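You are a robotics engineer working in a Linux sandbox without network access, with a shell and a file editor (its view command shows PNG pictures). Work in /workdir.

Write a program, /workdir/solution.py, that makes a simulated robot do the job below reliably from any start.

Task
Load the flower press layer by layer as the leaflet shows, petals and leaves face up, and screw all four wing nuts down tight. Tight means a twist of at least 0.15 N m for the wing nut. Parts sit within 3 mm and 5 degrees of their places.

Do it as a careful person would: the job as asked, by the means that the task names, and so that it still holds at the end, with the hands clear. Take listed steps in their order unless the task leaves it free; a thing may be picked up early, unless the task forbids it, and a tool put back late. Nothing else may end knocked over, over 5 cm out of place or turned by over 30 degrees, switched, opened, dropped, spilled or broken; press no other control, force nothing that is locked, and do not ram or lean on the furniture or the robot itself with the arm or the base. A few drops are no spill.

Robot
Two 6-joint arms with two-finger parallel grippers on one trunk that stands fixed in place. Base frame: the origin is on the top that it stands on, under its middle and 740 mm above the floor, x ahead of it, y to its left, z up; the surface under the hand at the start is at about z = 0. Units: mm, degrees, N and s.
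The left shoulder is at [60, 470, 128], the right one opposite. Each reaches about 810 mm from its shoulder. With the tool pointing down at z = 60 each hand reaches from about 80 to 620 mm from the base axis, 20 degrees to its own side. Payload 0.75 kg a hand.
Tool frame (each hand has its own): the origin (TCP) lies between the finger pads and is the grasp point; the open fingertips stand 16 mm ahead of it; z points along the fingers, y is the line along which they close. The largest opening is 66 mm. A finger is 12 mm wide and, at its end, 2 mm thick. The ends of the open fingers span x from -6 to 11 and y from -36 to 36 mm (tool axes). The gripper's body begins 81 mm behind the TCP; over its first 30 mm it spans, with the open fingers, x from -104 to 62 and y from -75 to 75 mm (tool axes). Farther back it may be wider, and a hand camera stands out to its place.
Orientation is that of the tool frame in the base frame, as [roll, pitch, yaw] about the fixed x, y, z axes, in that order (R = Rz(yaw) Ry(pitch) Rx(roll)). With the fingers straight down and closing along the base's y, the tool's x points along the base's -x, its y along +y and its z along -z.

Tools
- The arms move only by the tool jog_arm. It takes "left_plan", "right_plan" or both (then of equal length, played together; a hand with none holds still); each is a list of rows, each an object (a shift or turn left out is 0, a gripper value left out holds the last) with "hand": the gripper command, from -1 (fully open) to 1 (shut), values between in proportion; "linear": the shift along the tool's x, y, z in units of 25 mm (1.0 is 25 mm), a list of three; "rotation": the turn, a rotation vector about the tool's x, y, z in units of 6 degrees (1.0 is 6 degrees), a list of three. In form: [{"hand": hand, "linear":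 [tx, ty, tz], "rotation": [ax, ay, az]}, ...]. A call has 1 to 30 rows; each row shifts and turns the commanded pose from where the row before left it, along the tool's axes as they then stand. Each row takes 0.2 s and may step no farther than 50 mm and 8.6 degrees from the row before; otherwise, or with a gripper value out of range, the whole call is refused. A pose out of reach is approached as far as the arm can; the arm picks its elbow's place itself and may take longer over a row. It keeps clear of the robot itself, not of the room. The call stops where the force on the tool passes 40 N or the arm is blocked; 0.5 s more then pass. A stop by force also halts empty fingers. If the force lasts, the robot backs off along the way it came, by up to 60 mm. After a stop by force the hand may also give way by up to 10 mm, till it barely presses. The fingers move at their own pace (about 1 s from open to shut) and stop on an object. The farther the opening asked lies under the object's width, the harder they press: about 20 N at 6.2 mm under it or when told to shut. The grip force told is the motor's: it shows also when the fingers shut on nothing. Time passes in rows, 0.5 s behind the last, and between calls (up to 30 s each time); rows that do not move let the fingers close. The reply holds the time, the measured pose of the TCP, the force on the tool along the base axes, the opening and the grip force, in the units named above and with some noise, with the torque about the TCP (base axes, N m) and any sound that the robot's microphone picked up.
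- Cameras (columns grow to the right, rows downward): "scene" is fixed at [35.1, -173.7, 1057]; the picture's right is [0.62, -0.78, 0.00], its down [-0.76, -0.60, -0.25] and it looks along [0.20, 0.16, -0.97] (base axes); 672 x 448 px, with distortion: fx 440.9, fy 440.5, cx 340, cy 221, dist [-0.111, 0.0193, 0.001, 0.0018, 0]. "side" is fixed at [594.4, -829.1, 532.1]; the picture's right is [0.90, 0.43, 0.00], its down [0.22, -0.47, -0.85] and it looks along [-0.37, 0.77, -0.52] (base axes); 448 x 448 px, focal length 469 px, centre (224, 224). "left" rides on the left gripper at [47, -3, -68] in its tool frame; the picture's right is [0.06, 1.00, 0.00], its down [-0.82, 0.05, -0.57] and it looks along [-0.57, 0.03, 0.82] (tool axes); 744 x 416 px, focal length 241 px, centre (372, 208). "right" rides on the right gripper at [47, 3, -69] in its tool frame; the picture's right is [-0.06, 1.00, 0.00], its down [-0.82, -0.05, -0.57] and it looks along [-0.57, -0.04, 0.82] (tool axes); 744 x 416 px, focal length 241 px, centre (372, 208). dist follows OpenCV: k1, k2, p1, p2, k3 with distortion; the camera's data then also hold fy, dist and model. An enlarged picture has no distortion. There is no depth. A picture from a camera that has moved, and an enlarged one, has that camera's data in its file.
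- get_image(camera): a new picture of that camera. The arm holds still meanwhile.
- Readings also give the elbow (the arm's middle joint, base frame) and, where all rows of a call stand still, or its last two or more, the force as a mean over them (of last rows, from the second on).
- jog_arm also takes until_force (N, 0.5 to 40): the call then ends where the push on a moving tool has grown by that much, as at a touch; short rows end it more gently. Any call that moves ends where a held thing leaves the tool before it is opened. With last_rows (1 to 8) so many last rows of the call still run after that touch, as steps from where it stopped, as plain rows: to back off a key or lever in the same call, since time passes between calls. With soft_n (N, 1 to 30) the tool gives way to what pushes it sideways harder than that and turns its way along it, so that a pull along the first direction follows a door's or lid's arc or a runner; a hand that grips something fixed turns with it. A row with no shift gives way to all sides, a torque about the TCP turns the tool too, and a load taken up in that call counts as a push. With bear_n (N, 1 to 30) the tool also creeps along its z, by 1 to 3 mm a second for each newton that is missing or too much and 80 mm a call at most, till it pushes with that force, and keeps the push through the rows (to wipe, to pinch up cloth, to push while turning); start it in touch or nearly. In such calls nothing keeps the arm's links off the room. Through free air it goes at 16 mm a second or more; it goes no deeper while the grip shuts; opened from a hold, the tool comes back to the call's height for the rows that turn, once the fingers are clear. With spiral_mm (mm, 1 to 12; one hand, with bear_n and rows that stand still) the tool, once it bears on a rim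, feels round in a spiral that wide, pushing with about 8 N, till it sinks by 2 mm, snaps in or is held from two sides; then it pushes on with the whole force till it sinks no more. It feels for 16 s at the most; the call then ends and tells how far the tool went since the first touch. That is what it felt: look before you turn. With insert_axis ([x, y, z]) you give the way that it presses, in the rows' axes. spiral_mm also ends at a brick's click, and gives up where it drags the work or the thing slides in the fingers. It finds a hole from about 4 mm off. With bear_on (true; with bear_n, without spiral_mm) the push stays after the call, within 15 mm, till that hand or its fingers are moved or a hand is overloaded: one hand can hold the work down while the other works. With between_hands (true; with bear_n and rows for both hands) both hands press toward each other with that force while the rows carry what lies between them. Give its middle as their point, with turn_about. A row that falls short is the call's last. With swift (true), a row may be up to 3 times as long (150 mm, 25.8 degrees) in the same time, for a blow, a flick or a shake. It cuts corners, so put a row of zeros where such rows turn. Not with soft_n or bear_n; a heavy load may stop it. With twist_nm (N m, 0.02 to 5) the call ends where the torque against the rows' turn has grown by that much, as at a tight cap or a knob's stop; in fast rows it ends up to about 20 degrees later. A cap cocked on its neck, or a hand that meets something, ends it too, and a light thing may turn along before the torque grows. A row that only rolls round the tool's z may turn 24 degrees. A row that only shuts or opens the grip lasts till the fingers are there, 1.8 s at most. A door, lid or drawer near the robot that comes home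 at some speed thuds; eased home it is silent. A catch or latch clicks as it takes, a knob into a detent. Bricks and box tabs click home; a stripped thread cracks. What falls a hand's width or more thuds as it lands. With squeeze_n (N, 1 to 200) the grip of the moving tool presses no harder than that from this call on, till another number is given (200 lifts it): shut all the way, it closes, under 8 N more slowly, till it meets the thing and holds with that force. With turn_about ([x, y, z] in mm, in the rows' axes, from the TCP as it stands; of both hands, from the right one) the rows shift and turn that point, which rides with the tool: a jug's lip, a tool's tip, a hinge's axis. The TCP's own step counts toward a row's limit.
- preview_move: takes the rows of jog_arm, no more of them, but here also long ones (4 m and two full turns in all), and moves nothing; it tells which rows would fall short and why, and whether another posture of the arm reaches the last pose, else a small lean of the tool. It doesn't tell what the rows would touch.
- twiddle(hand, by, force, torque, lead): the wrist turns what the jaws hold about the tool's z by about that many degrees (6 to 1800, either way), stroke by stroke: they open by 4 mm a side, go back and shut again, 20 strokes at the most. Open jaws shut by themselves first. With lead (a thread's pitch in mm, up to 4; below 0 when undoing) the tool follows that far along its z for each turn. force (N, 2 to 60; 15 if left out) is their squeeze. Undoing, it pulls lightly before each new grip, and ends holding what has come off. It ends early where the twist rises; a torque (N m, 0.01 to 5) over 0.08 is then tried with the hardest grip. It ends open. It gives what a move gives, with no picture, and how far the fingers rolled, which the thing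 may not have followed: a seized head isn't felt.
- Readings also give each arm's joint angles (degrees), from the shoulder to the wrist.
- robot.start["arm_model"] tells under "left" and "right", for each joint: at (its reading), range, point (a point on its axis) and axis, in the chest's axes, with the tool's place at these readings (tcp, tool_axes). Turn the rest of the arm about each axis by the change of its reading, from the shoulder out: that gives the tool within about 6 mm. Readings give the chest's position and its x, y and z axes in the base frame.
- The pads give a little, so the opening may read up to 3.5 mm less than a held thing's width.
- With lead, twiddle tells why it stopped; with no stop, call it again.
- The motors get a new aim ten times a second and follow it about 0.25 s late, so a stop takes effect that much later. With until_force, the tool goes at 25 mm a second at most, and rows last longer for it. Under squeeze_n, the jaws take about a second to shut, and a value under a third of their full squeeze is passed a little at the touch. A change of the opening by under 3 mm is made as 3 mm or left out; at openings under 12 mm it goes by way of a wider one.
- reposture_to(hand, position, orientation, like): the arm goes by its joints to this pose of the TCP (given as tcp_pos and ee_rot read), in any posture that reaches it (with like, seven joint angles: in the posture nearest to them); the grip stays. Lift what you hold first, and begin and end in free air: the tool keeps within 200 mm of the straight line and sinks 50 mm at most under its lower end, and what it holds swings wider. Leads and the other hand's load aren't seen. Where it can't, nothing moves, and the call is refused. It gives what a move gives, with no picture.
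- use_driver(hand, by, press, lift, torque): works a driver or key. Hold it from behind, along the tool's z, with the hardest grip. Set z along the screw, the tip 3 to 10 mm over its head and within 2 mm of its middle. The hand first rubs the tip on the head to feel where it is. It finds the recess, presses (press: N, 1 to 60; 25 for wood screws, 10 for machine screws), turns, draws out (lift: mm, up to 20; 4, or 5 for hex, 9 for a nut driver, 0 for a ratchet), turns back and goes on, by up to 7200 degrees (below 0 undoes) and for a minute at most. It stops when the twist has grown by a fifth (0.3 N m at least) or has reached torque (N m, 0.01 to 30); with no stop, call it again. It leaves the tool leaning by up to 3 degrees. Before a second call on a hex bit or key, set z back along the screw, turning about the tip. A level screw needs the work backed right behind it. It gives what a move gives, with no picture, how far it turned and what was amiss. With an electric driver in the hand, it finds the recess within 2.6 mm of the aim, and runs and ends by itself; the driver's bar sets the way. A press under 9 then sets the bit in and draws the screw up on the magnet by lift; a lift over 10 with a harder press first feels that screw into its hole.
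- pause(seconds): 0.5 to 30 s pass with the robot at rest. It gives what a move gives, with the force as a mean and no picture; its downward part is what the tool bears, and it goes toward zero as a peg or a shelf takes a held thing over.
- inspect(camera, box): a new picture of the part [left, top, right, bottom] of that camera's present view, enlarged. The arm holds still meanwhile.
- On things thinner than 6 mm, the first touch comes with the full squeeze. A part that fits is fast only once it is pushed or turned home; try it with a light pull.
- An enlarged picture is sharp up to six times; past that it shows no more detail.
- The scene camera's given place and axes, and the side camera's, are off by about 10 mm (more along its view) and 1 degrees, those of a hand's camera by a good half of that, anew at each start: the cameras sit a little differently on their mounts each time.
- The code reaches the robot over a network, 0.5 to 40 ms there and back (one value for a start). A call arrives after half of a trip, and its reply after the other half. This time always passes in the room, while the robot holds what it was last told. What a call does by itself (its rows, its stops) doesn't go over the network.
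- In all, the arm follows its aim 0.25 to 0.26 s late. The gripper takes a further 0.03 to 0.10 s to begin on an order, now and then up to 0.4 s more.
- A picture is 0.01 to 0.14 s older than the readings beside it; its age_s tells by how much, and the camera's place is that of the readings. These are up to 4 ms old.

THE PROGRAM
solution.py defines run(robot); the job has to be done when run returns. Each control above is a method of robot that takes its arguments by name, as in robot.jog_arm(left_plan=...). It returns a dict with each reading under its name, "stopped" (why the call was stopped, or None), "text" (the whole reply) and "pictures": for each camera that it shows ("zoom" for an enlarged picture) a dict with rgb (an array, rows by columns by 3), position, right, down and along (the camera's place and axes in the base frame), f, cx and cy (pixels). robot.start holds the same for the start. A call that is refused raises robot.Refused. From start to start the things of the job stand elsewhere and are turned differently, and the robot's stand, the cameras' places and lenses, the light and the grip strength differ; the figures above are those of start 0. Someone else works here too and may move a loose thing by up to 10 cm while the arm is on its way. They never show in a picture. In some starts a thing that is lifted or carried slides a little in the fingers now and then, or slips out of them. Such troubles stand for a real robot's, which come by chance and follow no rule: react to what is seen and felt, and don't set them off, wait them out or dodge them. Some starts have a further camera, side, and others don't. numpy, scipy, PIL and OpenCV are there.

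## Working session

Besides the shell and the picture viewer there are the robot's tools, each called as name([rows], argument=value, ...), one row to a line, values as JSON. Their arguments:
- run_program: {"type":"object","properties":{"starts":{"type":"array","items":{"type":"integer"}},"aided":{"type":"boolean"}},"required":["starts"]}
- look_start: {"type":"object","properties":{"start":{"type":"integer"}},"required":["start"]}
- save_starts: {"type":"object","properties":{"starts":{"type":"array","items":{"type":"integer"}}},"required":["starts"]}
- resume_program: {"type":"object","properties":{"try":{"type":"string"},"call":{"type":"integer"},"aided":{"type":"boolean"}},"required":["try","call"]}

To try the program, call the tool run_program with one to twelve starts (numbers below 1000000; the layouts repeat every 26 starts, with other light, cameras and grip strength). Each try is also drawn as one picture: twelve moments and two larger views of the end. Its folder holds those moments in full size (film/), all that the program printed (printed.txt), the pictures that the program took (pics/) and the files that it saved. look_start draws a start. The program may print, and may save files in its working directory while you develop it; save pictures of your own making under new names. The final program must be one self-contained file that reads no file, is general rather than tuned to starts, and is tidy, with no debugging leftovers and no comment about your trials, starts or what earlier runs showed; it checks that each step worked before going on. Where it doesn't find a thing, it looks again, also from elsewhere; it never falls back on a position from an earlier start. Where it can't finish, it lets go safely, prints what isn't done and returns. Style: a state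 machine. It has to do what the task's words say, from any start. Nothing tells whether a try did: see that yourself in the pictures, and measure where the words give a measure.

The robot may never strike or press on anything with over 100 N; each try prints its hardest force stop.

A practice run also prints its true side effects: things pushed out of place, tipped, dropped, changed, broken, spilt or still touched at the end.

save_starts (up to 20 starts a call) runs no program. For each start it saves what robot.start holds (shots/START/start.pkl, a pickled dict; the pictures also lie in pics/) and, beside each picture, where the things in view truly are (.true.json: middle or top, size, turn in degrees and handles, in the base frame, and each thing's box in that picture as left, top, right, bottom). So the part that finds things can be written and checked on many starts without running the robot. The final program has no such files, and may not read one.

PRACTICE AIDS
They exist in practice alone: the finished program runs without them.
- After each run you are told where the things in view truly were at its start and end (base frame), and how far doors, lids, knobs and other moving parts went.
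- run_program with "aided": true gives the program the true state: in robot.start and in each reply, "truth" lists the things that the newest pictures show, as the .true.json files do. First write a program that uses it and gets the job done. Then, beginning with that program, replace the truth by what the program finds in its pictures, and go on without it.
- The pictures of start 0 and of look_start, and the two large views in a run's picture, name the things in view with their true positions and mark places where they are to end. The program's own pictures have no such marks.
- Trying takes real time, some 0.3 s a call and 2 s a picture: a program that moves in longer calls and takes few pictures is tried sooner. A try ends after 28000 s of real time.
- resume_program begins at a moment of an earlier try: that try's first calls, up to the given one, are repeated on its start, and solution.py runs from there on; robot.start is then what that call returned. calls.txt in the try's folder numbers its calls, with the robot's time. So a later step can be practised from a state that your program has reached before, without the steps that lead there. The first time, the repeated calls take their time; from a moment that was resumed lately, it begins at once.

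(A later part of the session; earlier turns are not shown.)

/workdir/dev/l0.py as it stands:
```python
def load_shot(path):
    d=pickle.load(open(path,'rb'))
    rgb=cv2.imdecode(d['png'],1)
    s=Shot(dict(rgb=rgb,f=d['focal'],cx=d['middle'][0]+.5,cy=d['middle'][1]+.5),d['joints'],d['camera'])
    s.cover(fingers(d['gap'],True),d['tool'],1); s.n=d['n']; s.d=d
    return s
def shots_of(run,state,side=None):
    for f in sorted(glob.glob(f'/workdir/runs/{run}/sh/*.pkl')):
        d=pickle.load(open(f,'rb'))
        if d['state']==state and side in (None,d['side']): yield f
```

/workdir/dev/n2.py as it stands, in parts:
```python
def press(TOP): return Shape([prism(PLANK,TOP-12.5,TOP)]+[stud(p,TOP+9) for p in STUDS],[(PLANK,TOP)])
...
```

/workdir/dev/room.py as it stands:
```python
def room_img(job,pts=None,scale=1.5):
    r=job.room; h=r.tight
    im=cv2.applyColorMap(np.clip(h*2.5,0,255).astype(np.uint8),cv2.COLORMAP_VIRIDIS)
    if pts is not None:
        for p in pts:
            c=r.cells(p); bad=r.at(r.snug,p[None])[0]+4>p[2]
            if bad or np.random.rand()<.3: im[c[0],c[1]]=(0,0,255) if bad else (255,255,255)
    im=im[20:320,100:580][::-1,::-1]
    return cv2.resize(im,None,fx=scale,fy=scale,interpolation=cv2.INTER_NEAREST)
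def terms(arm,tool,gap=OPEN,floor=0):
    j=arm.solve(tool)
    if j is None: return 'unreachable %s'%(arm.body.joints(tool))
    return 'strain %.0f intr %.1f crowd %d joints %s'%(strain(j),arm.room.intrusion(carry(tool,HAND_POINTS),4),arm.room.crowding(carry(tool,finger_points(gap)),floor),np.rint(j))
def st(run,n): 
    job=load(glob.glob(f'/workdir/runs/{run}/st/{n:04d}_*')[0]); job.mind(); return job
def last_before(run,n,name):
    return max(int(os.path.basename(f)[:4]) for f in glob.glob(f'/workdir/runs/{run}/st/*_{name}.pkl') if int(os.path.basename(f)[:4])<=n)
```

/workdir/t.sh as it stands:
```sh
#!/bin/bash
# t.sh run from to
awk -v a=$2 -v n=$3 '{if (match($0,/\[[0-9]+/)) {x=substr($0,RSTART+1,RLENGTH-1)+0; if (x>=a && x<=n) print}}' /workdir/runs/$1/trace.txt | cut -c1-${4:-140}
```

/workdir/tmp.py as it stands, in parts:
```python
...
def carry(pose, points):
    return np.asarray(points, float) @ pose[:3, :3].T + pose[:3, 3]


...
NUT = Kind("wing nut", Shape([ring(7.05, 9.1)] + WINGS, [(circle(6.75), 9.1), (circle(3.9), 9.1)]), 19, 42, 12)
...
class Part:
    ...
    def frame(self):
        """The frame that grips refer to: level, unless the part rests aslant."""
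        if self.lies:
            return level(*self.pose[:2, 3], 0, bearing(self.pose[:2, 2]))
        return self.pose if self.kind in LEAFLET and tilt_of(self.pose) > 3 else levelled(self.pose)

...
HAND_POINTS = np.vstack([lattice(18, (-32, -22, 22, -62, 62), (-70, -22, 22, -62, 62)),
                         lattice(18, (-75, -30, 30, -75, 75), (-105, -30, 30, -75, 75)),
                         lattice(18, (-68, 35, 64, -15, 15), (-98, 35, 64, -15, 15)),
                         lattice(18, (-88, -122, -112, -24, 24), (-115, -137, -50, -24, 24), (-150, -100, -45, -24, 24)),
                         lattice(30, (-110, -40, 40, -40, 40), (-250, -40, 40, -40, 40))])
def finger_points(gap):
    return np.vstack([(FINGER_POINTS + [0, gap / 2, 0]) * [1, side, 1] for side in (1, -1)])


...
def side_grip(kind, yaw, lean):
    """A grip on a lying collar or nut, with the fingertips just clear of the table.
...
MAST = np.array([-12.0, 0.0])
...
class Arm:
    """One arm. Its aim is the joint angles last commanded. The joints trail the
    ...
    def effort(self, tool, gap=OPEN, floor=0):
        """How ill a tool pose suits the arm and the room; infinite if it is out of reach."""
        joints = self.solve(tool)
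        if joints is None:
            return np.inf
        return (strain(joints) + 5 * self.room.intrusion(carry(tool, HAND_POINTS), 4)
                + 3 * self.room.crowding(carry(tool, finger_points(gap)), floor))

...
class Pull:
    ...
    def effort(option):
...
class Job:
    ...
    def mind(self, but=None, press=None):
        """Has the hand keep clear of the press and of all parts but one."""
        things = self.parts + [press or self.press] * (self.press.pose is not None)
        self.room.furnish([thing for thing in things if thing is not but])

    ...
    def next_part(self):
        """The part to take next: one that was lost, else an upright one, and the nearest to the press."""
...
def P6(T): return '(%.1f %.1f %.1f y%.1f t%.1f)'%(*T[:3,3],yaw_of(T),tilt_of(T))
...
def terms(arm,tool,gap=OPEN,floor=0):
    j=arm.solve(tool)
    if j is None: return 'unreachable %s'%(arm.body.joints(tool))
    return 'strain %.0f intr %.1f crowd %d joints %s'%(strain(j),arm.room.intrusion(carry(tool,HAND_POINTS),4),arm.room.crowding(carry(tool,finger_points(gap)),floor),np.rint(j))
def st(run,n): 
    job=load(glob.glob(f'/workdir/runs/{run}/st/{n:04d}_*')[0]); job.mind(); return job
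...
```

run_program(starts=[4,12,8,13,14,16,17,18,19,20,21,24], aided=true)

```text
start 4: the program ran to its end; ended at 1356 s after 897 calls; force stops 0; side effects: none; picture: runs/055_start4/film.png
truly, at the start (base frame, mm): press base middle [336.0, 77.0, 37.0], turned 159.0 degrees; press card middle [256.0, 234.0, 18.0], turned 1.0 degrees; blotter middle [427.0, 332.0, 17.0], turned 1.0 degrees; press card middle [251.0, 324.0, 18.0], turned 3.0 degrees; blotter middle [419.0, 512.0, 17.0], turned 4.0 degrees; press card middle [247.0, 414.0, 18.0], turned 4.0 degrees; blotter middle [431.0, 242.0, 17.0], turned 4.0 degrees; press card middle [243.0, 504.0, 18.0], turned 1.0 degrees; press pad middle [423.0, 422.0, 19.0], turned 3.0 degrees; top board middle [448.0, -100.0, 19.0], turned 106.0 degrees; collar middle [162.0, 166.0, 5.0], turned -81.0 degrees; collar middle [282.0, -87.0, 5.0], turned 96.0 degrees; collar middle [87.0, -199.0, 5.0], turned -6.0 degrees; collar middle [364.0, -218.0, 5.0], turned -79.0 degrees; wing nut middle [73.0, -39.0, 7.0], turned -145.0 degrees; wing nut middle [308.0, -129.0, 7.0], turned 87.0 degrees
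truly, at the end (base frame, mm): press base middle [239.0, -39.0, 37.0], turned 153.0 degrees; press card middle [240.0, -40.0, 24.0], turned 153.0 degrees; blotter middle [239.0, -41.0, 26.0], turned -27.0 degrees; press card middle [240.0, -40.0, 28.0], turned 153.0 degrees; blotter middle [238.0, -41.0, 31.0], turned 153.0 degrees; press card middle [239.0, -40.0, 33.0], turned 153.0 degrees; blotter middle [239.0, -40.0, 36.0], turned -27.0 degrees; press card middle [240.0, -40.0, 38.0], turned 153.0 degrees; press pad middle [240.0, -40.0, 42.0], turned 153.0 degrees; top board middle [239.0, -39.0, 64.0], turned -28.0 degrees; collar middle [307.0, -43.0, 61.0], turned 17.0 degrees; collar middle [281.0, -93.0, 61.0], turned 157.0 degrees; collar middle [171.0, -35.0, 61.0], turned 64.0 degrees; collar middle [197.0, 14.0, 61.0], turned -4.0 degrees; wing nut middle [73.0, -39.0, 7.0], turned -145.0 degrees; wing nut middle [281.0, -93.0, 76.0], turned -84.0 degrees
[792] FETCH_PART: there is no room for the hand
[827] FETCH_PART: there is no room for the hand
[862] FETCH_PART: there is no room for the hand
[897] FETCH_PART: there is no room for the hand
stop at RECOVER 897 1355.0
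calls 897 time 1355.0

start 12: the program ran to its end; ended at 1728 s after 1108 calls; force stops 0; side effects: none; picture: runs/055_start12/film.png
truly, at the start (base frame, mm): press base middle [313.0, 31.0, 37.0], turned 121.0 degrees; press card middle [254.0, 213.0, 18.0], turned -5.0 degrees; blotter middle [436.0, 290.0, 17.0], turned -5.0 degrees; press card middle [260.0, 302.0, 18.0], turned -4.0 degrees; blotter middle [448.0, 470.0, 17.0], turned -2.0 degrees; press card middle [266.0, 392.0, 18.0], turned -2.0 degrees; blotter middle [430.0, 201.0, 17.0], turned -2.0 degrees; press card middle [273.0, 482.0, 18.0], turned -5.0 degrees; press pad middle [442.0, 380.0, 19.0], turned -4.0 degrees; top board middle [385.0, -265.0, 19.0], turned -29.0 degrees; collar middle [104.0, -349.0, 5.0], turned 179.0 degrees; collar middle [284.0, -117.0, 5.0], turned 112.0 degrees; collar middle [80.0, -145.0, 5.0], turned 129.0 degrees; collar middle [207.0, -230.0, 5.0], turned 131.0 degrees; wing nut middle [88.0, -11.0, 7.0], turned -42.0 degrees; wing nut middle [338.0, -152.0, 7.0], turned 141.0 degrees
truly, at the end (base frame, mm): press base middle [245.0, -49.0, 37.0], turned 145.0 degrees; press card middle [246.0, -50.0, 24.0], turned 146.0 degrees; blotter middle [246.0, -50.0, 26.0], turned -35.0 degrees; press card middle [245.0, -51.0, 28.0], turned 148.0 degrees; blotter middle [245.0, -50.0, 31.0], turned 145.0 degrees; press card middle [246.0, -50.0, 33.0], turned 145.0 degrees; blotter middle [246.0, -50.0, 36.0], turned -35.0 degrees; press card middle [244.0, -50.0, 38.0], turned 145.0 degrees; press pad middle [245.0, -50.0, 42.0], turned 145.0 degrees; top board middle [244.0, -49.0, 64.0], turned 145.0 degrees; collar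 middle [179.0, -37.0, 61.0], turned -125.0 degrees; collar middle [279.0, -108.0, 61.0], turned 175.0 degrees; collar middle [311.0, -62.0, 61.0], turned 175.0 degrees; collar middle [211.0, 10.0, 61.0], turned -168.0 degrees; wing nut middle [88.0, -11.0, 7.0], turned -42.0 degrees; wing nut middle [210.0, 9.0, 76.0], turned -67.0 degrees
[405] LAY_LAYER: stopped in row 8 (left hand): the held thing left the tool; the commanded pose is now the measured one
[1009] FETCH_PART: there is no room for the hand
[1043] FETCH_PART: there is no room for the hand
[1079] FETCH_PART: there is no room for the hand
[1108] FETCH_PART: there is no room for the hand
stop at RECOVER 1108 1727.5
calls 1108 time 1727.5

start 8: the program ran to its end; ended at 3121 s after 2063 calls; force stops 0; side effects: none; picture: runs/055_start8/film.png
truly, at the start (base frame, mm): press base middle [286.0, -48.0, 37.0], turned -14.0 degrees; press card middle [259.0, 142.0, 18.0], turned 0.0 degrees; blotter middle [432.0, 237.0, 17.0], turned 0.0 degrees; press card middle [256.0, 232.0, 18.0], turned 2.0 degrees; blotter middle [427.0, 417.0, 17.0], turned 3.0 degrees; press card middle [253.0, 322.0, 18.0], turned 3.0 degrees; blotter middle [435.0, 147.0, 17.0], turned 3.0 degrees; press card middle [251.0, 412.0, 18.0], turned 0.0 degrees; press pad middle [429.0, 327.0, 19.0], turned 2.0 degrees; top board middle [541.0, -328.0, 19.0], turned 137.0 degrees; collar middle [479.0, 22.0, 5.0], turned -23.0 degrees; collar middle [396.0, -289.0, 5.0], turned -84.0 degrees; collar middle [244.0, -176.0, 5.0], turned 137.0 degrees; collar middle [367.0, -250.0, 5.0], turned 50.0 degrees; wing nut middle [303.0, -144.0, 7.0], turned 99.0 degrees; wing nut middle [277.0, -239.0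, 7.0], turned 60.0 degrees
truly, at the end (base frame, mm): press base middle [236.0, -64.0, 37.0], turned -35.0 degrees; press card middle [238.0, -64.0, 23.0], turned 144.0 degrees; blotter middle [236.0, -65.0, 26.0], turned 144.0 degrees; press card middle [236.0, -66.0, 28.0], turned 145.0 degrees; blotter middle [236.0, -66.0, 31.0], turned 145.0 degrees; press card middle [236.0, -64.0, 33.0], turned 144.0 degrees; blotter middle [237.0, -64.0, 36.0], turned -36.0 degrees; press card middle [236.0, -64.0, 38.0], turned 144.0 degrees; press pad middle [237.0, -65.0, 42.0], turned 145.0 degrees; top board middle [237.0, -64.0, 63.0], turned -35.0 degrees; collar middle [170.0, -51.0, 61.0], turned 85.0 degrees; collar middle [303.0, -76.0, 61.0], turned -36.0 degrees; collar middle [271.0, -122.0, 61.0], turned 150.0 degrees; collar middle [202.0, -5.0, 61.0], turned 112.0 degrees; wing nut middle [170.0, -51.0, 75.0], turned 88.0 degrees; wing nut middle [271.0, -123.0, 75.0], turned -13.0 degrees
[829] FETCH_PART: the wing nut is not where it was
The press is loaded and screwed down.
calls 2063 time 3121.3

start 13: the program ran to its end; ended at 2976 s after 2047 calls; force stops 0; side effects: none; picture: runs/055_start13/film.png
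truly, at the start (base frame, mm): press base middle [397.0, -59.0, 37.0], turned 164.0 degrees; press card middle [261.0, 88.0, 18.0], turned 10.0 degrees; blotter middle [416.0, 211.0, 17.0], turned 10.0 degrees; press card middle [243.0, 176.0, 18.0], turned 11.0 degrees; blotter middle [380.0, 387.0, 17.0], turned 13.0 degrees; press card middle [225.0, 264.0, 18.0], turned 13.0 degrees; blotter middle [433.0, 122.0, 17.0], turned 13.0 degrees; press card middle [208.0, 352.0, 18.0], turned 10.0 degrees; press pad middle [398.0, 299.0, 19.0], turned 11.0 degrees; top board middle [438.0, -250.0, 19.0], turned -116.0 degrees; collar middle [212.0, -357.0, 5.0], turned 136.0 degrees; collar middle [335.0, -410.0, 5.0], turned 166.0 degrees; collar middle [226.0, -42.0, 5.0], turned 50.0 degrees; collar middle [328.0, -205.0, 5.0], turned 118.0 degrees; wing nut middle [185.0, -139.0, 7.0], turned 11.0 degrees; wing nut middle [258.0, -204.0, 7.0], turned 60.0 degrees
truly, at the end (base frame, mm): press base middle [243.0, -64.0, 37.0], turned 144.0 degrees; press card middle [243.0, -63.0, 23.0], turned 145.0 degrees; blotter middle [243.0, -63.0, 26.0], turned 145.0 degrees; press card middle [243.0, -62.0, 28.0], turned 144.0 degrees; blotter middle [244.0, -65.0, 31.0], turned 145.0 degrees; press card middle [245.0, -63.0, 33.0], turned 144.0 degrees; blotter middle [244.0, -61.0, 36.0], turned -35.0 degrees; press card middle [244.0, -64.0, 38.0], turned 145.0 degrees; press pad middle [244.0, -64.0, 42.0], turned 144.0 degrees; top board middle [244.0, -63.0, 63.0], turned 144.0 degrees; collar middle [310.0, -77.0, 61.0], turned 157.0 degrees; collar middle [177.0, -49.0, 61.0], turned -128.0 degrees; collar middle [277.0, -122.0, 61.0], turned 99.0 degrees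; collar middle [210.0, -4.0, 61.0], turned -167.0 degrees; wing nut middle [277.0, -123.0, 75.0], turned 96.0 degrees; wing nut middle [210.0, -4.0, 75.0], turned 25.0 degrees
[488] LAY_LAYER: the top board is not where it was
The press is loaded and screwed down.
calls 2047 time 2976.0

start 14: the program ran to its end; ended at 2921 s after 1946 calls; force stops 0; side effects: none; picture: runs/055_start14/film.png
truly, at the start (base frame, mm): press base middle [301.0, -51.0, 37.0], turned -112.0 degrees; press card middle [205.0, 131.0, 18.0], turned -8.0 degrees; blotter middle [391.0, 200.0, 17.0], turned -8.0 degrees; press card middle [216.0, 221.0, 18.0], turned -7.0 degrees; blotter middle [412.0, 379.0, 17.0], turned -5.0 degrees; press card middle [226.0, 310.0, 18.0], turned -5.0 degrees; blotter middle [380.0, 111.0, 17.0], turned -5.0 degrees; press card middle [237.0, 400.0, 18.0], turned -8.0 degrees; press pad middle [401.0, 290.0, 19.0], turned -7.0 degrees; top board middle [402.0, -330.0, 19.0], turned -105.0 degrees; collar middle [303.0, -375.0, 5.0], turned -157.0 degrees; collar middle [481.0, -34.0, 5.0], turned -109.0 degrees; collar middle [151.0, -105.0, 5.0], turned -70.0 degrees; collar middle [215.0, -477.0, 5.0], turned 21.0 degrees; wing nut middle [243.0, -187.0, 7.0], turned 20.0 degrees; wing nut middle [326.0, -212.0, 7.0], turned 167.0 degrees
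truly, at the end (base frame, mm): press base middle [226.0, -58.0, 37.0], turned 153.0 degrees; press card middle [227.0, -59.0, 23.0], turned -26.0 degrees; blotter middle [226.0, -59.0, 26.0], turned 154.0 degrees; press card middle [227.0, -57.0, 28.0], turned -26.0 degrees; blotter middle [226.0, -59.0, 31.0], turned -27.0 degrees; press card middle [226.0, -60.0, 33.0], turned 154.0 degrees; blotter middle [227.0, -59.0, 36.0], turned -27.0 degrees; press card middle [226.0, -59.0, 38.0], turned 154.0 degrees; press pad middle [227.0, -57.0, 42.0], turned 153.0 degrees; top board middle [226.0, -58.0, 63.0], turned 153.0 degrees; collar middle [295.0, -61.0, 61.0], turned -106.0 degrees; collar middle [185.0, -5.0, 61.0], turned 0.0 degrees; collar middle [269.0, -110.0, 61.0], turned -23.0 degrees; collar middle [159.0, -54.0, 61.0], turned 87.0 degrees; wing nut middle [269.0, -111.0, 75.0], turned -18.0 degrees; wing nut middle [184.0, -5.0, 75.0], turned 73.0 degrees
[335] LAY_LAYER: stopped in row 11 (left hand): the held thing left the tool; the commanded pose is now the measured one
[430] LAY_LAYER: no white blotter is to be seen
[1075] FETCH_PART: the wing nut is not where it was
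The press is loaded and screwed down.
calls 1946 time 2920.8

start 16: the program ran to its end; ended at 2200 s after 1359 calls; force stops 0; side effects: press nut is still touched; picture: runs/055_start16/film.png
truly, at the start (base frame, mm): press base middle [325.0, -49.0, 37.0], turned 70.0 degrees; press card middle [266.0, 115.0, 18.0], turned -1.0 degrees; blotter middle [440.0, 207.0, 17.0], turned -1.0 degrees; press card middle [264.0, 205.0, 18.0], turned 1.0 degrees; blotter middle [438.0, 387.0, 17.0], turned 2.0 degrees; press card middle [263.0, 295.0, 18.0], turned 2.0 degrees; blotter middle [442.0, 117.0, 17.0], turned 2.0 degrees; press card middle [262.0, 385.0, 18.0], turned -1.0 degrees; press pad middle [439.0, 297.0, 19.0], turned 1.0 degrees; top board middle [374.0, -422.0, 19.0], turned -18.0 degrees; collar middle [146.0, -57.0, 5.0], turned -56.0 degrees; collar middle [180.0, -252.0, 5.0], turned -67.0 degrees; collar middle [203.0, 25.0, 5.0], turned 160.0 degrees; collar middle [265.0, -174.0, 5.0], turned -85.0 degrees; wing nut middle [381.0, -192.0, 7.0], turned 165.0 degrees; wing nut middle [75.0, -217.0, 7.0], turned 14.0 degrees
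truly, at the end (base frame, mm): press base middle [215.0, -69.0, 37.0], turned 52.0 degrees; press card middle [216.0, -70.0, 24.0], turned 52.0 degrees; blotter middle [215.0, -71.0, 26.0], turned -129.0 degrees; press card middle [215.0, -70.0, 28.0], turned 51.0 degrees; blotter middle [216.0, -70.0, 31.0], turned 52.0 degrees; press card middle [216.0, -70.0, 33.0], turned 51.0 degrees; blotter middle [214.0, -69.0, 36.0], turned -128.0 degrees; press card middle [214.0, -68.0, 38.0], turned 52.0 degrees; press pad middle [214.0, -68.0, 42.0], turned 52.0 degrees; top board middle [215.0, -69.0, 64.0], turned -128.0 degrees; collar middle [230.0, -3.0, 61.0], turned 24.0 degrees; collar middle [199.0, -134.0, 62.0], turned -38.0 degrees; collar middle [154.0, -100.0, 61.0], turned -110.0 degrees; collar middle [274.0, -37.0, 61.0], turned -22.0 degrees; wing nut middle [155.0, -101.0, 76.0], turned -66.0 degrees; wing nut middle [275.0, -37.0, 76.0], turned 101.0 degrees
[618] SET_COLLAR: the collar is not where it was
[1152] FETCH_PART: stopped in row 4 (right hand): the held thing left the tool; the commanded pose is now the measured one
[1258] FETCH_PART: stopped in row 8 (right hand): the held thing left the tool; the commanded pose is now the measured one
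[1289] RUN_DOWN: the nut is not to be seen on its stud
[1359] FETCH_PART: the wing nut is not in the fingers as it should be
stop at RECOVER 1359 2199.6
calls 1359 time 2199.6

start 17: the program ran to its end; ended at 3056 s after 2075 calls; force stops 0; side effects: none; picture: runs/055_start17/film.png
truly, at the start (base frame, mm): press base middle [427.0, -51.0, 37.0], turned -68.0 degrees; press card middle [204.0, 122.0, 18.0], turned -7.0 degrees; blotter middle [388.0, 195.0, 17.0], turned -7.0 degrees; press card middle [213.0, 211.0, 18.0], turned -5.0 degrees; blotter middle [405.0, 374.0, 17.0], turned -4.0 degrees; press card middle [221.0, 301.0, 18.0], turned -4.0 degrees; blotter middle [379.0, 105.0, 17.0], turned -4.0 degrees; press card middle [230.0, 390.0, 18.0], turned -7.0 degrees; press pad middle [396.0, 284.0, 19.0], turned -5.0 degrees; top board middle [430.0, -461.0, 19.0], turned -96.0 degrees; collar middle [483.0, -262.0, 5.0], turned 148.0 degrees; collar middle [212.0, -46.0, 5.0], turned 177.0 degrees; collar middle [311.0, -133.0, 5.0], turned -142.0 degrees; collar middle [245.0, -307.0, 5.0], turned -69.0 degrees; wing nut middle [393.0, -180.0, 7.0], turned 13.0 degrees; wing nut middle [222.0, -173.0, 7.0], turned 158.0 degrees
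truly, at the end (base frame, mm): press base middle [251.0, -69.0, 37.0], turned -32.0 degrees; press card middle [250.0, -71.0, 23.0], turned -32.0 degrees; blotter middle [250.0, -71.0, 26.0], turned 148.0 degrees; press card middle [250.0, -70.0, 28.0], turned -32.0 degrees; blotter middle [249.0, -70.0, 31.0], turned 147.0 degrees; press card middle [250.0, -69.0, 33.0], turned 148.0 degrees; blotter middle [250.0, -67.0, 36.0], turned -30.0 degrees; press card middle [251.0, -70.0, 38.0], turned 147.0 degrees; press pad middle [251.0, -70.0, 42.0], turned 147.0 degrees; top board middle [251.0, -68.0, 63.0], turned -33.0 degrees; collar middle [183.0, -60.0, 61.0], turned -149.0 degrees; collar middle [288.0, -126.0, 61.0], turned -129.0 degrees; collar middle [214.0, -12.0, 61.0], turned -68.0 degrees; collar middle [319.0, -78.0, 61.0], turned -16.0 degrees; wing nut middle [214.0, -12.0, 75.0], turned 69.0 degrees; wing nut middle [288.0, -126.0, 75.0], turned 115.0 degrees
[403] LAY_LAYER: stopped in row 7 (left hand): the held thing left the tool; the commanded pose is now the measured one
[706] FETCH_PART: the wing nut is not where it was
[931] FETCH_PART: the wing nut has not stayed where it was put
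[1329] FETCH_PART: the wing nut has not stayed where it was put
The press is loaded and screwed down.
calls 2075 time 3056.4

start 18: the program ran to its end; ended at 2518 s after 1680 calls; force stops 0; side effects: none; picture: runs/055_start18/film.png
truly, at the start (base frame, mm): press base middle [326.0, -38.0, 37.0], turned -154.0 degrees; press card middle [190.0, 132.0, 18.0], turned -13.0 degrees; blotter middle [380.0, 186.0, 17.0], turned -13.0 degrees; press card middle [207.0, 220.0, 18.0], turned -11.0 degrees; blotter middle [414.0, 363.0, 17.0], turned -10.0 degrees; press card middle [224.0, 308.0, 18.0], turned -10.0 degrees; blotter middle [362.0, 98.0, 17.0], turned -10.0 degrees; press card middle [241.0, 397.0, 18.0], turned -13.0 degrees; press pad middle [397.0, 275.0, 19.0], turned -11.0 degrees; top board middle [437.0, -308.0, 19.0], turned -88.0 degrees; collar middle [312.0, -327.0, 5.0], turned -71.0 degrees; collar middle [447.0, -69.0, 5.0], turned 69.0 degrees; collar middle [386.0, -169.0, 5.0], turned -97.0 degrees; collar middle [446.0, -140.0, 5.0], turned 172.0 degrees; wing nut middle [140.0, -199.0, 7.0], turned 72.0 degrees; wing nut middle [309.0, -384.0, 7.0], turned -78.0 degrees
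truly, at the end (base frame, mm): press base middle [234.0, -33.0, 37.0], turned 161.0 degrees; press card middle [234.0, -33.0, 23.0], turned -19.0 degrees; blotter middle [233.0, -32.0, 26.0], turned 161.0 degrees; press card middle [233.0, -33.0, 28.0], turned 161.0 degrees; blotter middle [234.0, -34.0, 31.0], turned 161.0 degrees; press card middle [233.0, -34.0, 33.0], turned 161.0 degrees; blotter middle [232.0, -34.0, 36.0], turned -20.0 degrees; press card middle [234.0, -33.0, 38.0], turned 162.0 degrees; press pad middle [234.0, -32.0, 42.0], turned 161.0 degrees; top board middle [234.0, -32.0, 63.0], turned 161.0 degrees; collar middle [166.0, -39.0, 61.0], turned -1.0 degrees; collar middle [184.0, 14.0, 61.0], turned -49.0 degrees; collar middle [283.0, -78.0, 61.0], turned -51.0 degrees; collar middle [302.0, -26.0, 61.0], turned -136.0 degrees; wing nut middle [283.0, -79.0, 75.0], turned 172.0 degrees; wing nut middle [301.0, -26.0, 75.0], turned -35.0 degrees
The press is loaded and screwed down.
calls 1680 time 2518.1

start 19: the program ran to its end; ended at 2203 s after 1294 calls; force stops 0; side effects: none; picture: runs/055_start19/film.png
truly, at the start (base frame, mm): press base middle [367.0, -22.0, 37.0], turned -10.0 degrees; press card middle [215.0, 93.0, 18.0], turned 1.0 degrees; blotter middle [387.0, 191.0, 17.0], turned 1.0 degrees; press card middle [211.0, 183.0, 18.0], turned 2.0 degrees; blotter middle [379.0, 370.0, 17.0], turned 4.0 degrees; press card middle [207.0, 273.0, 18.0], turned 4.0 degrees; blotter middle [390.0, 101.0, 17.0], turned 4.0 degrees; press card middle [203.0, 363.0, 18.0], turned 1.0 degrees; press pad middle [383.0, 280.0, 19.0], turned 2.0 degrees; top board middle [269.0, -514.0,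 19.0], turned 21.0 degrees; collar middle [118.0, -262.0, 5.0], turned -98.0 degrees; collar middle [220.0, -202.0, 5.0], turned 78.0 degrees; collar middle [204.0, -348.0, 5.0], turned -107.0 degrees; collar middle [247.0, -110.0, 5.0], turned 80.0 degrees; wing nut middle [263.0, -163.0, 7.0], turned -164.0 degrees; wing nut middle [188.0, -258.0, 7.0], turned -148.0 degrees
truly, at the end (base frame, mm): press base middle [260.0, -62.0, 37.0], turned -30.0 degrees; press card middle [261.0, -62.0, 24.0], turned 151.0 degrees; blotter middle [261.0, -62.0, 26.0], turned 151.0 degrees; press card middle [260.0, -60.0, 28.0], turned 150.0 degrees; blotter middle [261.0, -62.0, 31.0], turned 151.0 degrees; press card middle [260.0, -62.0, 33.0], turned 150.0 degrees; blotter middle [259.0, -62.0, 36.0], turned -30.0 degrees; press card middle [259.0, -63.0, 38.0], turned 150.0 degrees; press pad middle [259.0, -62.0, 42.0], turned 150.0 degrees; top board middle [260.0, -63.0, 64.0], turned 150.0 degrees; collar middle [328.0, -69.0, 61.0], turned -72.0 degrees; collar middle [220.0, -8.0, 61.0], turned 146.0 degrees; collar middle [193.0, -56.0, 61.0], turned -90.0 degrees; collar middle [300.0, -118.0, 61.0], turned 144.0 degrees; wing nut middle [300.0, -117.0, 76.0], turned -98.0 degrees; wing nut middle [220.0, -7.0, 76.0], turned -79.0 degrees
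[239] LAY_LAYER: stopped in row 7 (left hand): the held thing left the tool; the commanded pose is now the measured one
[1197] START_NUT: stopped in row 5 (right hand): the held thing left the tool; the commanded pose is now the measured one
[1228] CHOOSE: no wing nut is to be seen
[1259] FETCH_PART: the wing nut is not where it was
[1294] FETCH_PART: the wing nut is not where it was
stop at RECOVER 1294 2203.1
calls 1294 time 2203.1

start 20: the program ran to its end; ended at 3260 s after 2250 calls; force stops 0; side effects: none; picture: runs/055_start20/film.png
truly, at the start (base frame, mm): press base middle [249.0, 58.0, 37.0], turned -128.0 degrees; press card middle [224.0, 233.0, 18.0], turned -10.0 degrees; blotter middle [411.0, 297.0, 17.0], turned -10.0 degrees; press card middle [237.0, 322.0, 18.0], turned -8.0 degrees; blotter middle [437.0, 475.0, 17.0], turned -7.0 degrees; press card middle [250.0, 411.0, 18.0], turned -7.0 degrees; blotter middle [398.0, 208.0, 17.0], turned -7.0 degrees; press card middle [263.0, 501.0, 18.0], turned -10.0 degrees; press pad middle [424.0, 386.0, 19.0], turned -8.0 degrees; top board middle [459.0, -231.0, 19.0], turned -177.0 degrees; collar middle [431.0, -123.0, 5.0], turned -130.0 degrees; collar middle [174.0, -165.0, 5.0], turned -40.0 degrees; collar middle [508.0, -67.0, 5.0], turned -105.0 degrees; collar middle [412.0, -77.0, 5.0], turned 77.0 degrees; wing nut middle [298.0, -150.0, 7.0], turned -25.0 degrees; wing nut middle [300.0, -201.0, 7.0], turned -23.0 degrees
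truly, at the end (base frame, mm): press base middle [257.0, -92.0, 37.0], turned -125.0 degrees; press card middle [258.0, -92.0, 23.0], turned 57.0 degrees; blotter middle [259.0, -93.0, 26.0], turned 57.0 degrees; press card middle [259.0, -93.0, 28.0], turned 57.0 degrees; blotter middle [258.0, -92.0, 31.0], turned 56.0 degrees; press card middle [258.0, -92.0, 33.0], turned 56.0 degrees; blotter middle [259.0, -93.0, 36.0], turned 57.0 degrees; press card middle [259.0, -93.0, 38.0], turned 56.0 degrees; press pad middle [258.0, -92.0, 42.0], turned 56.0 degrees; top board middle [257.0, -92.0, 63.0], turned -125.0 degrees; collar middle [269.0, -25.0, 61.0], turned -97.0 degrees; collar middle [315.0, -57.0, 61.0], turned -10.0 degrees; collar middle [244.0, -159.0, 61.0], turned 14.0 degrees; collar middle [199.0, -127.0, 61.0], turned 137.0 degrees; wing nut middle [315.0, -57.0, 75.0], turned 6.0 degrees; wing nut middle [269.0, -25.0, 75.0], turned -5.0 degrees
[247] LAY_LAYER: stopped in row 17 (left hand): the held thing left the tool; the commanded pose is now the measured one
[370] LAY_LAYER: the pink blotter is not where it was
[625] LAY_LAYER: stopped in row 5 (left hand): the held thing left the tool; the commanded pose is now the measured one
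[869] FETCH_PART: the wing nut is not where it was
[1032] START_NUT: stopped in row 11 (right hand): the held thing left the tool; the commanded pose is now the measured one
[1168] FETCH_PART: the wing nut is not where it was
[1377] START_NUT: the wing nut is not where it was
[1513] FETCH_PART: stopped in row 16 (right hand): the held thing left the tool; the commanded pose is now the measured one
The press is loaded and screwed down.
calls 2250 time 3259.8

start 21: the program ran to its end; ended at 2675 s after 1837 calls; force stops 0; side effects: none; picture: runs/055_start21/film.png
truly, at the start (base frame, mm): press base middle [236.0, -39.0, 37.0], turned -147.0 degrees; press card middle [255.0, 149.0, 18.0], turned -5.0 degrees; blotter middle [436.0, 228.0, 17.0], turned -5.0 degrees; press card middle [261.0, 239.0, 18.0], turned -3.0 degrees; blotter middle [447.0, 408.0, 17.0], turned -2.0 degrees; press card middle [266.0, 329.0, 18.0], turned -2.0 degrees; blotter middle [431.0, 139.0, 17.0], turned -2.0 degrees; press card middle [271.0, 418.0, 18.0], turned -5.0 degrees; press pad middle [442.0, 318.0, 19.0], turned -3.0 degrees; top board middle [438.0, -192.0, 19.0], turned -82.0 degrees; collar middle [229.0, -239.0, 5.0], turned 49.0 degrees; collar middle [291.0, 69.0, 5.0], turned 68.0 degrees; collar middle [326.0, -291.0, 5.0], turned 174.0 degrees; collar middle [355.0, -210.0, 5.0], turned -121.0 degrees; wing nut middle [235.0, -143.0, 7.0], turned 7.0 degrees; wing nut middle [208.0, -324.0, 7.0], turned -50.0 degrees
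truly, at the end (base frame, mm): press base middle [199.0, -81.0, 37.0], turned -100.0 degrees; press card middle [201.0, -81.0, 23.0], turned -100.0 degrees; blotter middle [200.0, -81.0, 26.0], turned 80.0 degrees; press card middle [201.0, -81.0, 28.0], turned 80.0 degrees; blotter middle [201.0, -82.0, 31.0], turned 80.0 degrees; press card middle [200.0, -81.0, 33.0], turned 80.0 degrees; blotter middle [202.0, -81.0, 36.0], turned -100.0 degrees; press card middle [198.0, -82.0, 38.0], turned 80.0 degrees; press pad middle [199.0, -81.0, 42.0], turned 80.0 degrees; top board middle [199.0, -81.0, 63.0], turned 80.0 degrees; collar middle [237.0, -25.0, 61.0], turned 122.0 degrees; collar middle [160.0, -136.0, 61.0], turned 151.0 degrees; collar middle [215.0, -147.0, 61.0], turned -103.0 degrees; collar middle [183.0, -15.0, 61.0], turned -33.0 degrees; wing nut middle [238.0, -25.0, 75.0], turned 1.0 degrees; wing nut middle [161.0, -137.0, 75.0], turned 30.0 degrees
[853] START_NUT: stopped in row 6 (right hand): the held thing left the tool; the commanded pose is now the measured one
The press is loaded and screwed down.
calls 1837 time 2674.7

start 24: the program ran to its end; ended at 3048 s after 2092 calls; force stops 0; side effects: none; picture: runs/055_start24/film.png
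truly, at the start (base frame, mm): press base middle [330.0, -45.0, 37.0], turned -90.0 degrees; press card middle [204.0, 113.0, 18.0], turned -6.0 degrees; blotter middle [387.0, 189.0, 17.0], turned -6.0 degrees; press card middle [211.0, 203.0, 18.0], turned -5.0 degrees; blotter middle [401.0, 368.0, 17.0], turned -3.0 degrees; press card middle [218.0, 293.0, 18.0], turned -3.0 degrees; blotter middle [379.0, 99.0, 17.0], turned -3.0 degrees; press card middle [226.0, 382.0, 18.0], turned -6.0 degrees; press pad middle [394.0, 278.0, 19.0], turned -5.0 degrees; top board middle [458.0, -266.0, 19.0], turned 1.0 degrees; collar middle [192.0, -35.0, 5.0], turned -50.0 degrees; collar middle [230.0, 25.0, 5.0], turned 100.0 degrees; collar middle [395.0, -152.0, 5.0], turned -147.0 degrees; collar middle [242.0, -125.0, 5.0], turned 34.0 degrees; wing nut middle [238.0, -72.0, 7.0], turned -124.0 degrees; wing nut middle [269.0, -218.0, 7.0], turned -146.0 degrees
truly, at the end (base frame, mm): press base middle [225.0, -69.0, 37.0], turned -126.0 degrees; press card middle [223.0, -69.0, 23.0], turned -126.0 degrees; blotter middle [224.0, -67.0, 26.0], turned -126.0 degrees; press card middle [223.0, -68.0, 28.0], turned -126.0 degrees; blotter middle [223.0, -67.0, 31.0], turned 54.0 degrees; press card middle [223.0, -68.0, 33.0], turned 54.0 degrees; blotter middle [223.0, -69.0, 36.0], turned -126.0 degrees; press card middle [224.0, -68.0, 38.0], turned 53.0 degrees; press pad middle [224.0, -69.0, 42.0], turned 52.0 degrees; top board middle [225.0, -68.0, 63.0], turned 53.0 degrees; collar middle [284.0, -35.0, 60.0], turned 16.0 degrees; collar middle [166.0, -101.0, 61.0], turned 174.0 degrees; collar middle [239.0, -1.0, 61.0], turned -88.0 degrees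; wing nut middle [284.0, -35.0, 74.0], turned -134.0 degrees; wing nut middle [165.0, -102.0, 75.0], turned -53.0 degrees; wing nut middle [239.0, -2.0, 75.0], turned -43.0 degrees
[153] MOVE_PRESS: the collar is not where it was
[953] FETCH_PART: the wing nut is not in the fingers as it should be
The press is loaded and screwed down.
calls 2092 time 3047.9
```

```bash
cd /workdir; ./t.sh 055_start4 780 830 200 | grep -v fit_small; awk '$1>=785 && $1<=795' runs/055_start4/log.txt | cut -c1-330; ./t.sh 055_start12 1000 1045 200 | grep -v fit_small;  awk '$1>=1000 && $1<=1012' runs/055_start12/log.txt | cut -c1-330
```

```text
[788 1230s] == FETCH_PART right L9 C4 N1 (238.5 -39.4 0.5 y-27.8 t0.0)
[792 1230s] !! TROUBLE there is no room for the hand
[792 1230s] == RECOVER right L9 C4 N1 (238.5 -39.4 0.5 y-27.8 t0.0)
[794 1232s] == FIND_PRESS right L9 C4 N1 (238.5 -39.4 0.5 y-27.8 t0.0)
    [799] find_press press s=0.91 n=438 (237.9 -40.9 1.3 y-28.1 t0.9) 
[799 1241s] == SURVEY right L9 C4 N1 (237.9 -40.9 0.0 y-28.1 t0.0)
[818 1268s] parts wing nut(369.4 -328.7 6.4 y126.2 t91.5) wing nut(138.4 -249.4 7.0 y-100.3 t89.9) wing nut(77.3 -45.7 6.4 y-147.1 t87.4)
[818 1268s] == CHECK_STUD right L9 C4 N1 (237.9 -40.9 0.0 y-28.1 t0.0)
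    [822] sight press s=0.92 n=239 (238.4 -39.5 1.6 y-28.3 t0.3) 
    [823] count_part wing_nut s=0.43 n=380 (194.0 10.4 72.4 y-21.8 t2.1) 
[823 1279s] == FETCH_PART right L9 C4 N1 (238.8 -39.4 1.6 y-28.3 t0.0)
[827 1279s] !! TROUBLE there is no room for the hand
[827 1279s] == RECOVER right L9 C4 N1 (238.8 -39.4 1.6 y-28.3 t0.0)
[829 1282s] == FIND_PRESS right L9 C4 N1 (238.8 -39.4 1.6 y-28.3 t0.0)
785 jog_arm 1222.5 right 1 {'squeeze_n': 200} [278.2, -85.6, 84.3] [60.5, 19.8, 0.0, 90.9, -0.2, 68.3, -20.7] [1.3, 2.2, -0.2] [-0.13, -0.02, 0.0] 12.7 30.7
786 jog_arm 1227.2 right 21 {'twist_nm': 0.1} [278.3, -86.5, 84.1] [60.4, 19.8, 0.0, 90.9, -0.2, 68.4, 159.1] [1.9, 2.9, 1.1] [-0.15, 0.2, 0.01] 12.7 31.3
787 jog_arm 1228.4 right 1 {} [278.5, -86.1, 84.1] [60.4, 19.8, 0.0, 90.9, -0.2, 68.2, 159.2] [1.0, 1.7, 0.4] [-0.19, 0.09, -0.01] 41.9 0.0
788 jog_arm 1229.7 right 4 {} [278.4, -87.2, 118.2] [60.4, 18.3, 0.0, 86.5, -0.2, 75.2, 159.2] [0.3, 0.0, -5.6] [0.22, -0.18, 0.0] 41.9 0.0
789 preview_move 1229.7 right 18 {}       right hand would fall short: row 15, 16, 17, 18 (row 15: the arm would meet the robot's body; short by 12.0 mm and 0.0 degrees; no clear posture reaches the last pose from here; it does with the tool turned by [25.0, 17.0, 1.0] degrees about the base axes)
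790 preview_move 1229.7 right 18 {}       right hand would fall short: row 15, 16, 17, 18 (row 15: the arm would meet the robot's body; short by 10.0 mm and 0.0 degrees; no clear posture reaches the last pose from here; it does with the tool turned by [6.0, 29.0, 3.0] degrees about the base axes)
791 preview_move 1229.7 right 18 {}       right hand would fall short: row 15, 16, 17, 18 (row 15: the arm would meet the robot's body; short by 9.0 mm and 0.0 degrees; no clear posture reaches the last pose from here; it does with the tool turned by [-8.0, 12.0, 4.0] degrees about the base axes)
792 preview_move 1229.7 right 18 {}       right hand would fall short: row 15, 16, 17, 18 (row 15: the arm would meet the robot's body; short by 8.0 mm and 0.0 degrees; another posture of the arm reaches the last pose)
793 jog_arm 1230.6 right 1 {} [278.4, -87.1, 118.6] [60.4, 18.3, 0.0, 86.4, -0.2, 75.3, 159.2] [1.2, 0.7, -5.5] [0.2, -0.13, -0.03] 41.9 0.0
794 jog_arm 1231.7 right 3 {} [278.4, -86.1, 131.7] [60.5, 17.9, 0.0, 84.5, -0.2, 77.7, 159.2] [0.5, 0.4, -4.7] [0.24, -0.13, 0.02] 41.9 0.1
795 jog_arm 1232.9 right 3 {} [277.2, -85.7, 140.8] [60.6, 17.6, 0.0, 83.2, -0.1, 79.4, 159.4] [0.6, 3.1, -4.6] [-0.01, -0.1, 0.01] 65.7 0.0
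[1009 1610s] == FETCH_PART right L9 C4 N2 (240.0 -49.1 1.2 y-35.9 t0.0)
[1009 1610s] !! TROUBLE there is no room for the hand
[1009 1610s] == RECOVER right L9 C4 N2 (240.0 -49.1 1.2 y-35.9 t0.0)
[1011 1612s] == FIND_PRESS right L9 C4 N2 (240.0 -49.1 1.2 y-35.9 t0.0)
    [1015] find_press press s=0.94 n=399 (239.1 -49.6 0.9 y-35.4 t0.4) 
[1015 1619s] == SURVEY right L9 C4 N2 (239.1 -49.6 0.0 y-35.4 t0.0)
[1033 1644s] parts wing nut(267.9 -273.7 7.3 y-109.9 t93.8) wing nut(89.4 -1.3 7.2 y-43.0 t94.9)
[1033 1644s] == CHECK_STUD right L9 C4 N2 (239.1 -49.6 0.0 y-35.4 t0.0)
    [1035] sight press s=0.98 n=145 (238.2 -50.9 0.7 y-35.6 t0.3) 
    [1036] count_part wing_nut s=0.49 n=388 (302.6 -66.6 71.8 y134.8 t1.7) 
[1036 1648s] == FETCH_PART right L9 C4 N2 (238.3 -50.6 0.7 y-35.6 t0.0)
[1043 1648s] !! TROUBLE there is no room for the hand
[1043 1648s] == RECOVER right L9 C4 N2 (238.3 -50.6 0.7 y-35.6 t0.0)
[1045 1651s] == FIND_PRESS right L9 C4 N2 (238.3 -50.6 0.7 y-35.6 t0.0)
1000 jog_arm 1585.1 right 1 {} [203.2, 23.8, 82.0] [75.5, 33.2, 0.0, 69.4, -4.6, 75.4, 159.3] [0.2, 2.5, 1.1] [-0.2, 0.12, 0.01] 41.8 0.1
1001 jog_arm 1587.5 right 9 {} [203.6, 23.1, 81.8] [75.5, 33.2, 0.0, 69.4, -4.5, 75.6, -20.8] [-1.3, -4.3, -1.6] [0.19, -0.06, 0.02] 41.8 0.0
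1002 jog_arm 1588.6 right 1 {'squeeze_n': 200} [203.2, 23.2, 81.8] [75.5, 33.2, 0.0, 69.4, -4.5, 75.6, -20.8] [-0.3, 2.8, 1.1] [-0.23, 0.1, -0.06] 12.7 29.9
1003 jog_arm 1594.9 right 21 {'twist_nm': 0.1} [202.8, 23.1, 81.4] [75.6, 33.3, 0.0, 69.4, -4.5, 75.6, 158.7] [-2.4, -11.9, 0.2] [0.28, 0.05, 0.06] 12.7 30.0
1004 jog_arm 1596.0 right 1 {} [202.8, 23.3, 81.6] [75.6, 33.3, 0.0, 69.3, -4.5, 75.6, 158.9] [-2.0, -6.5, -1.2] [0.04, 0.07, -0.04] 41.8 0.1
1005 jog_arm 1598.3 right 9 {} [203.9, 22.9, 81.6] [75.4, 33.3, 0.0, 69.3, -4.5, 75.7, -20.4] [0.3, 1.8, -0.1] [-0.14, 0.12, -0.03] 41.8 0.1
1006 jog_arm 1599.6 right 1 {'squeeze_n': 200} [203.0, 23.5, 81.7] [75.6, 33.3, 0.0, 69.3, -4.5, 75.6, -20.7] [1.9, 7.1, 3.7] [-0.23, 0.15, -0.05] 12.7 30.0
1007 jog_arm 1606.9 right 21 {'twist_nm': 0.1} [203.0, 23.2, 81.6] [75.5, 33.2, 0.0, 69.4, -4.5, 75.5, 158.6] [0.0, -1.0, 0.1] [-0.08, 0.01, 0.04] 12.7 30.4
1008 jog_arm 1608.5 right 1 {} [202.9, 23.3, 81.6] [75.5, 33.2, 0.0, 69.4, -4.5, 75.5, 159.1] [0.6, 1.7, 0.5] [-0.17, 0.14, 0.0] 41.8 0.0
1009 jog_arm 1609.8 right 4 {} [203.7, 22.2, 111.2] [75.5, 33.0, 0.0, 64.1, -4.5, 82.5, 159.0] [-0.4, 0.3, -4.9] [0.17, -0.09, 0.01] 41.8 0.1
1010 jog_arm 1610.6 right 1 {} [203.8, 22.6, 112.6] [75.5, 33.0, 0.0, 63.8, -4.5, 82.7, 159.0] [-0.1, 0.2, -4.2] [0.18, -0.09, 0.02] 41.8 0.1
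1011 jog_arm 1611.7 right 3 {} [204.1, 22.5, 127.2] [75.4, 32.7, 0.0, 61.5, -4.5, 85.3, 159.0] [0.1, 0.3, -4.6] [0.17, -0.11, 0.03] 41.8 0.0
1012 jog_arm 1612.9 right 3 {} [204.9, 22.7, 136.0] [75.4, 32.7, 0.0, 59.8, -4.7, 87.1, 158.9] [0.7, 1.3, -5.5] [0.23, -0.01, -0.01] 65.8 0.1
```

```bash
cd /workdir; cat > dev/t2.py <<'E'
Arm.permits=lambda s,t:True
for run,n in (('055_start4',823),('055_start12',1036)):
    job=st(run,n); arm=job.right; part=job.next_part(); job.mind(part)
    print(run,P6(part.pose),part.lies,part.droop,'frame',P6(part.frame),'press',P6(job.press.pose))
    for yaw in range(0,360,90):
        for lean in (-42,-35,-28,-21,-14,-7,0,14,28,35,42):
            g=side_grip(NUT,yaw,lean); tool=part.frame@g
            pts=carry(tool,np.vstack([HAND_POINTS,finger_points(45)])); r=np.hypot(*(pts[:,:2]-MAST).T)
            e=arm.effort(tool,45)
            if e<130: print(' ',yaw,lean,'%.0f'%e,terms(arm,tool,45),'min r %.0f at z %.0f'%(r.min(),pts[r.argmin(),2]))
E
cat solution.py dev/l0.py dev/room.py dev/t2.py > tmp.py && python3 tmp.py; grep -n "preview" runs/055_start*/log.txt | grep -v "every row" | cut -c1-250 | awk -F: '{print $1}' | uniq -c; grep -c preview runs/055_start*/log.txt | tr '\n' ' '
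```

```text
055_start4 (77.3 -45.7 6.4 y-147.1 t87.4) True 0 frame (77.3 -45.7 0.0 y123.1 t0.0) press (238.8 -39.4 1.6 y-28.3 t0.0)
  0 0 101 strain 0 intr 20.2 crowd 0 joints [ 90.  25.  96.  -0.  57. -33.] min r 26 at z 132
  0 14 99 strain 0 intr 19.8 crowd 0 joints [ 86.  20. 107.  12.  42. -46.] min r 26 at z 134
  0 28 109 strain 8 intr 20.2 crowd 0 joints [ 81.  16. 116.  37.  30. -72.] min r 27 at z 185
  0 35 72 strain 10 intr 12.4 crowd 0 joints [ 79.  16. 120.  56.  28. -92.] min r 35 at z 161
  90 28 111 strain 0 intr 22.3 crowd 0 joints [  80.   35.   83.   20.   81. -140.] min r 50 at z 58
  90 35 59 strain 0 intr 11.8 crowd 0 joints [  78.   39.   78.   23.   88. -141.] min r 55 at z 58
  90 42 123 strain 0 intr 24.5 crowd 0 joints [  77.   43.   74.   27.   94. -142.] min r 60 at z 57
  180 -28 108 strain 9 intr 19.8 crowd 0 joints [ 80.  16. 118.  39.  29. 106.] min r 65 at z 105
  180 -21 21 strain 4 intr 3.5 crowd 0 joints [ 83.  17. 113.  23.  34. 122.] min r 56 at z 103
  180 -14 0 strain 0 intr 0.0 crowd 0 joints [ 85.  19. 108.  13.  41. 133.] min r 48 at z 98
  180 -7 32 strain 0 intr 6.5 crowd 0 joints [ 87.  21. 103.   5.  48. 141.] min r 42 at z 92
  180 0 52 strain 0 intr 10.3 crowd 0 joints [ 89.  24.  98.  -0.  56. 146.] min r 37 at z 85
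055_start12 (89.4 -1.3 7.2 y-43.0 t94.9) True 0 frame (89.4 -1.3 0.0 y-132.8 t0.0) press (238.3 -50.6 0.7 y-35.6 t0.0)
  0 28 20 strain 0 intr 4.0 crowd 0 joints [  83.   45.   65.   11.   91. -146.] min r 51 at z 58
  0 35 106 strain 4 intr 20.4 crowd 0 joints [  82.   50.   58.   14.   99. -146.] min r 52 at z 161
  90 -21 103 strain 0 intr 20.7 crowd 0 joints [ 81.  25. 101.  20.  43. 108.] min r 67 at z 103
  90 -14 0 strain 0 intr 0.0 crowd 0 joints [ 84.  26.  97.  10.  47. 118.] min r 60 at z 98
  90 -7 0 strain 0 intr 0.0 crowd 0 joints [ 86.  28.  93.   2.  53. 126.] min r 54 at z 92
  90 0 9 strain 0 intr 1.9 crowd 0 joints [ 89.  30.  88.  -5.  59. 132.] min r 46 at z 239
  90 14 117 strain 0 intr 23.5 crowd 0 joints [ 93.  36.  78. -15.  73. 140.] min r 24 at z 170
  180 -28 95 strain 0 intr 18.9 crowd 0 joints [83. 47. 63. 10. 91. 34.] min r 58 at z 54
  180 -21 8 strain 0 intr 1.7 crowd 0 joints [84. 42. 70.  7. 83. 35.] min r 53 at z 54
  270 0 44 strain 0 intr 8.8 crowd 0 joints [ 89.  31.  87.  -5.  60. -47.] min r 39 at z 127
  270 14 22 strain 0 intr 4.5 crowd 0 joints [ 84.  26.  96.  10.  48. -61.] min r 40 at z 155
  270 28 124 strain 0 intr 24.7 crowd 0 joints [ 79.  24. 103.  31.  41. -82.] min r 40 at z 185
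     27 runs/055_start12/log.txt
      1 runs/055_start16/log.txt
     40 runs/055_start4/log.txt
runs/055_start12/log.txt:69 runs/055_start13/log.txt:9 runs/055_start14/log.txt:17 runs/055_start16/log.txt:11 runs/055_start17/log.txt:0 runs/055_start18/log.txt:0 runs/055_start19/log.txt:1 runs/055_start20/log.txt:6 runs/055_start21/log.txt:0 runs/055_start24/log.txt:37 runs/055_start4/log.txt:40 runs/055_start8/log.txt:0 
```

```bash
cd /workdir; cat runs/052_start4/solution.py | tail -40; grep -v "^{" runs/052_start4/printed.txt | cut -c1-300 | head -30
```

```text
def run(robot):
    if RESUME:
        n=int(os.path.basename(RESUME)[:4]); robot=Proxy(robot,n); job=load(RESUME,robot); job.mind(); job.troubles=Counter(); job.choices=Counter(); FIX and FIX(job)
    else: robot=Proxy(robot); job=Job(robot)
    install(job); job.run(); print('calls',robot.n,'time',robot.t)
def OLD(job,trouble=0):
    job.stud_checked,job.lost_at=True,None; job.press.loose=job.loose
    for a in (job.left,job.right): a.width=58 if a.load and a.load.kind in SHEETS else 12
    job.troubles[job.press.progress]=trouble
def OLD(job,trouble=0):
    job.attempts=[job.origin] if job.arm.load else []
    job.troubles[job.press.progress]=trouble
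def run(robot):
    import json,re
    job=Job(robot); arm=job.right
    arm.opening=45
    arm.travel(shift(250,-150,120)@pointing_down(90))
    def preview(poses):
        rows=[]; cur=forward('right',arm.aim)[0]
        for T in poses:
            s=to_twist(inverse(cur)@T); rows.append({'linear':(s[:3]/25).tolist(),'rotation':(s[3:]/DEG/6).tolist()}); cur=T
        return robot.preview_move(right_plan=rows)
    r=preview([shift(200,-100,17)@pointing_down(90),shift(20,0,17)@pointing_down(90)])
    print({k:v for k,v in r.items() if k!='pictures'})
    r=preview([shift(200,-100,17)@pointing_down(90)])
    print({k:v for k,v in r.items() if k!='pictures'})
    out=[]
    for b in (-90,-45,0,30):
      for z in (17,60,150):
        for yaw,lean in ((0,0),(45,0),(90,0),(135,0),(180,0),(225,0),(270,0),(180,25),(0,-25)):
            O=pointing_down(yaw,lean); d=np.array([np.cos(b*DEG),np.sin(b*DEG),0])
            first=shift(*(d*170+[0,0,z]))@O
            j=backward('right',first)
            if j is None: continue
            way=[forward('right',q)[0] for q in np.linspace(arm.aim,j,7)[1:]]
            poses=way+[shift(*(d*r+[0,0,z]))@O for r in range(160,20,-6)]
            try: t=preview(poses)['text']
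            except robot.Refused as e: t='REF '+str(e)
            out.append((b,z,yaw,lean,t))
    json.dump(out,open('prev.json','w'))
```

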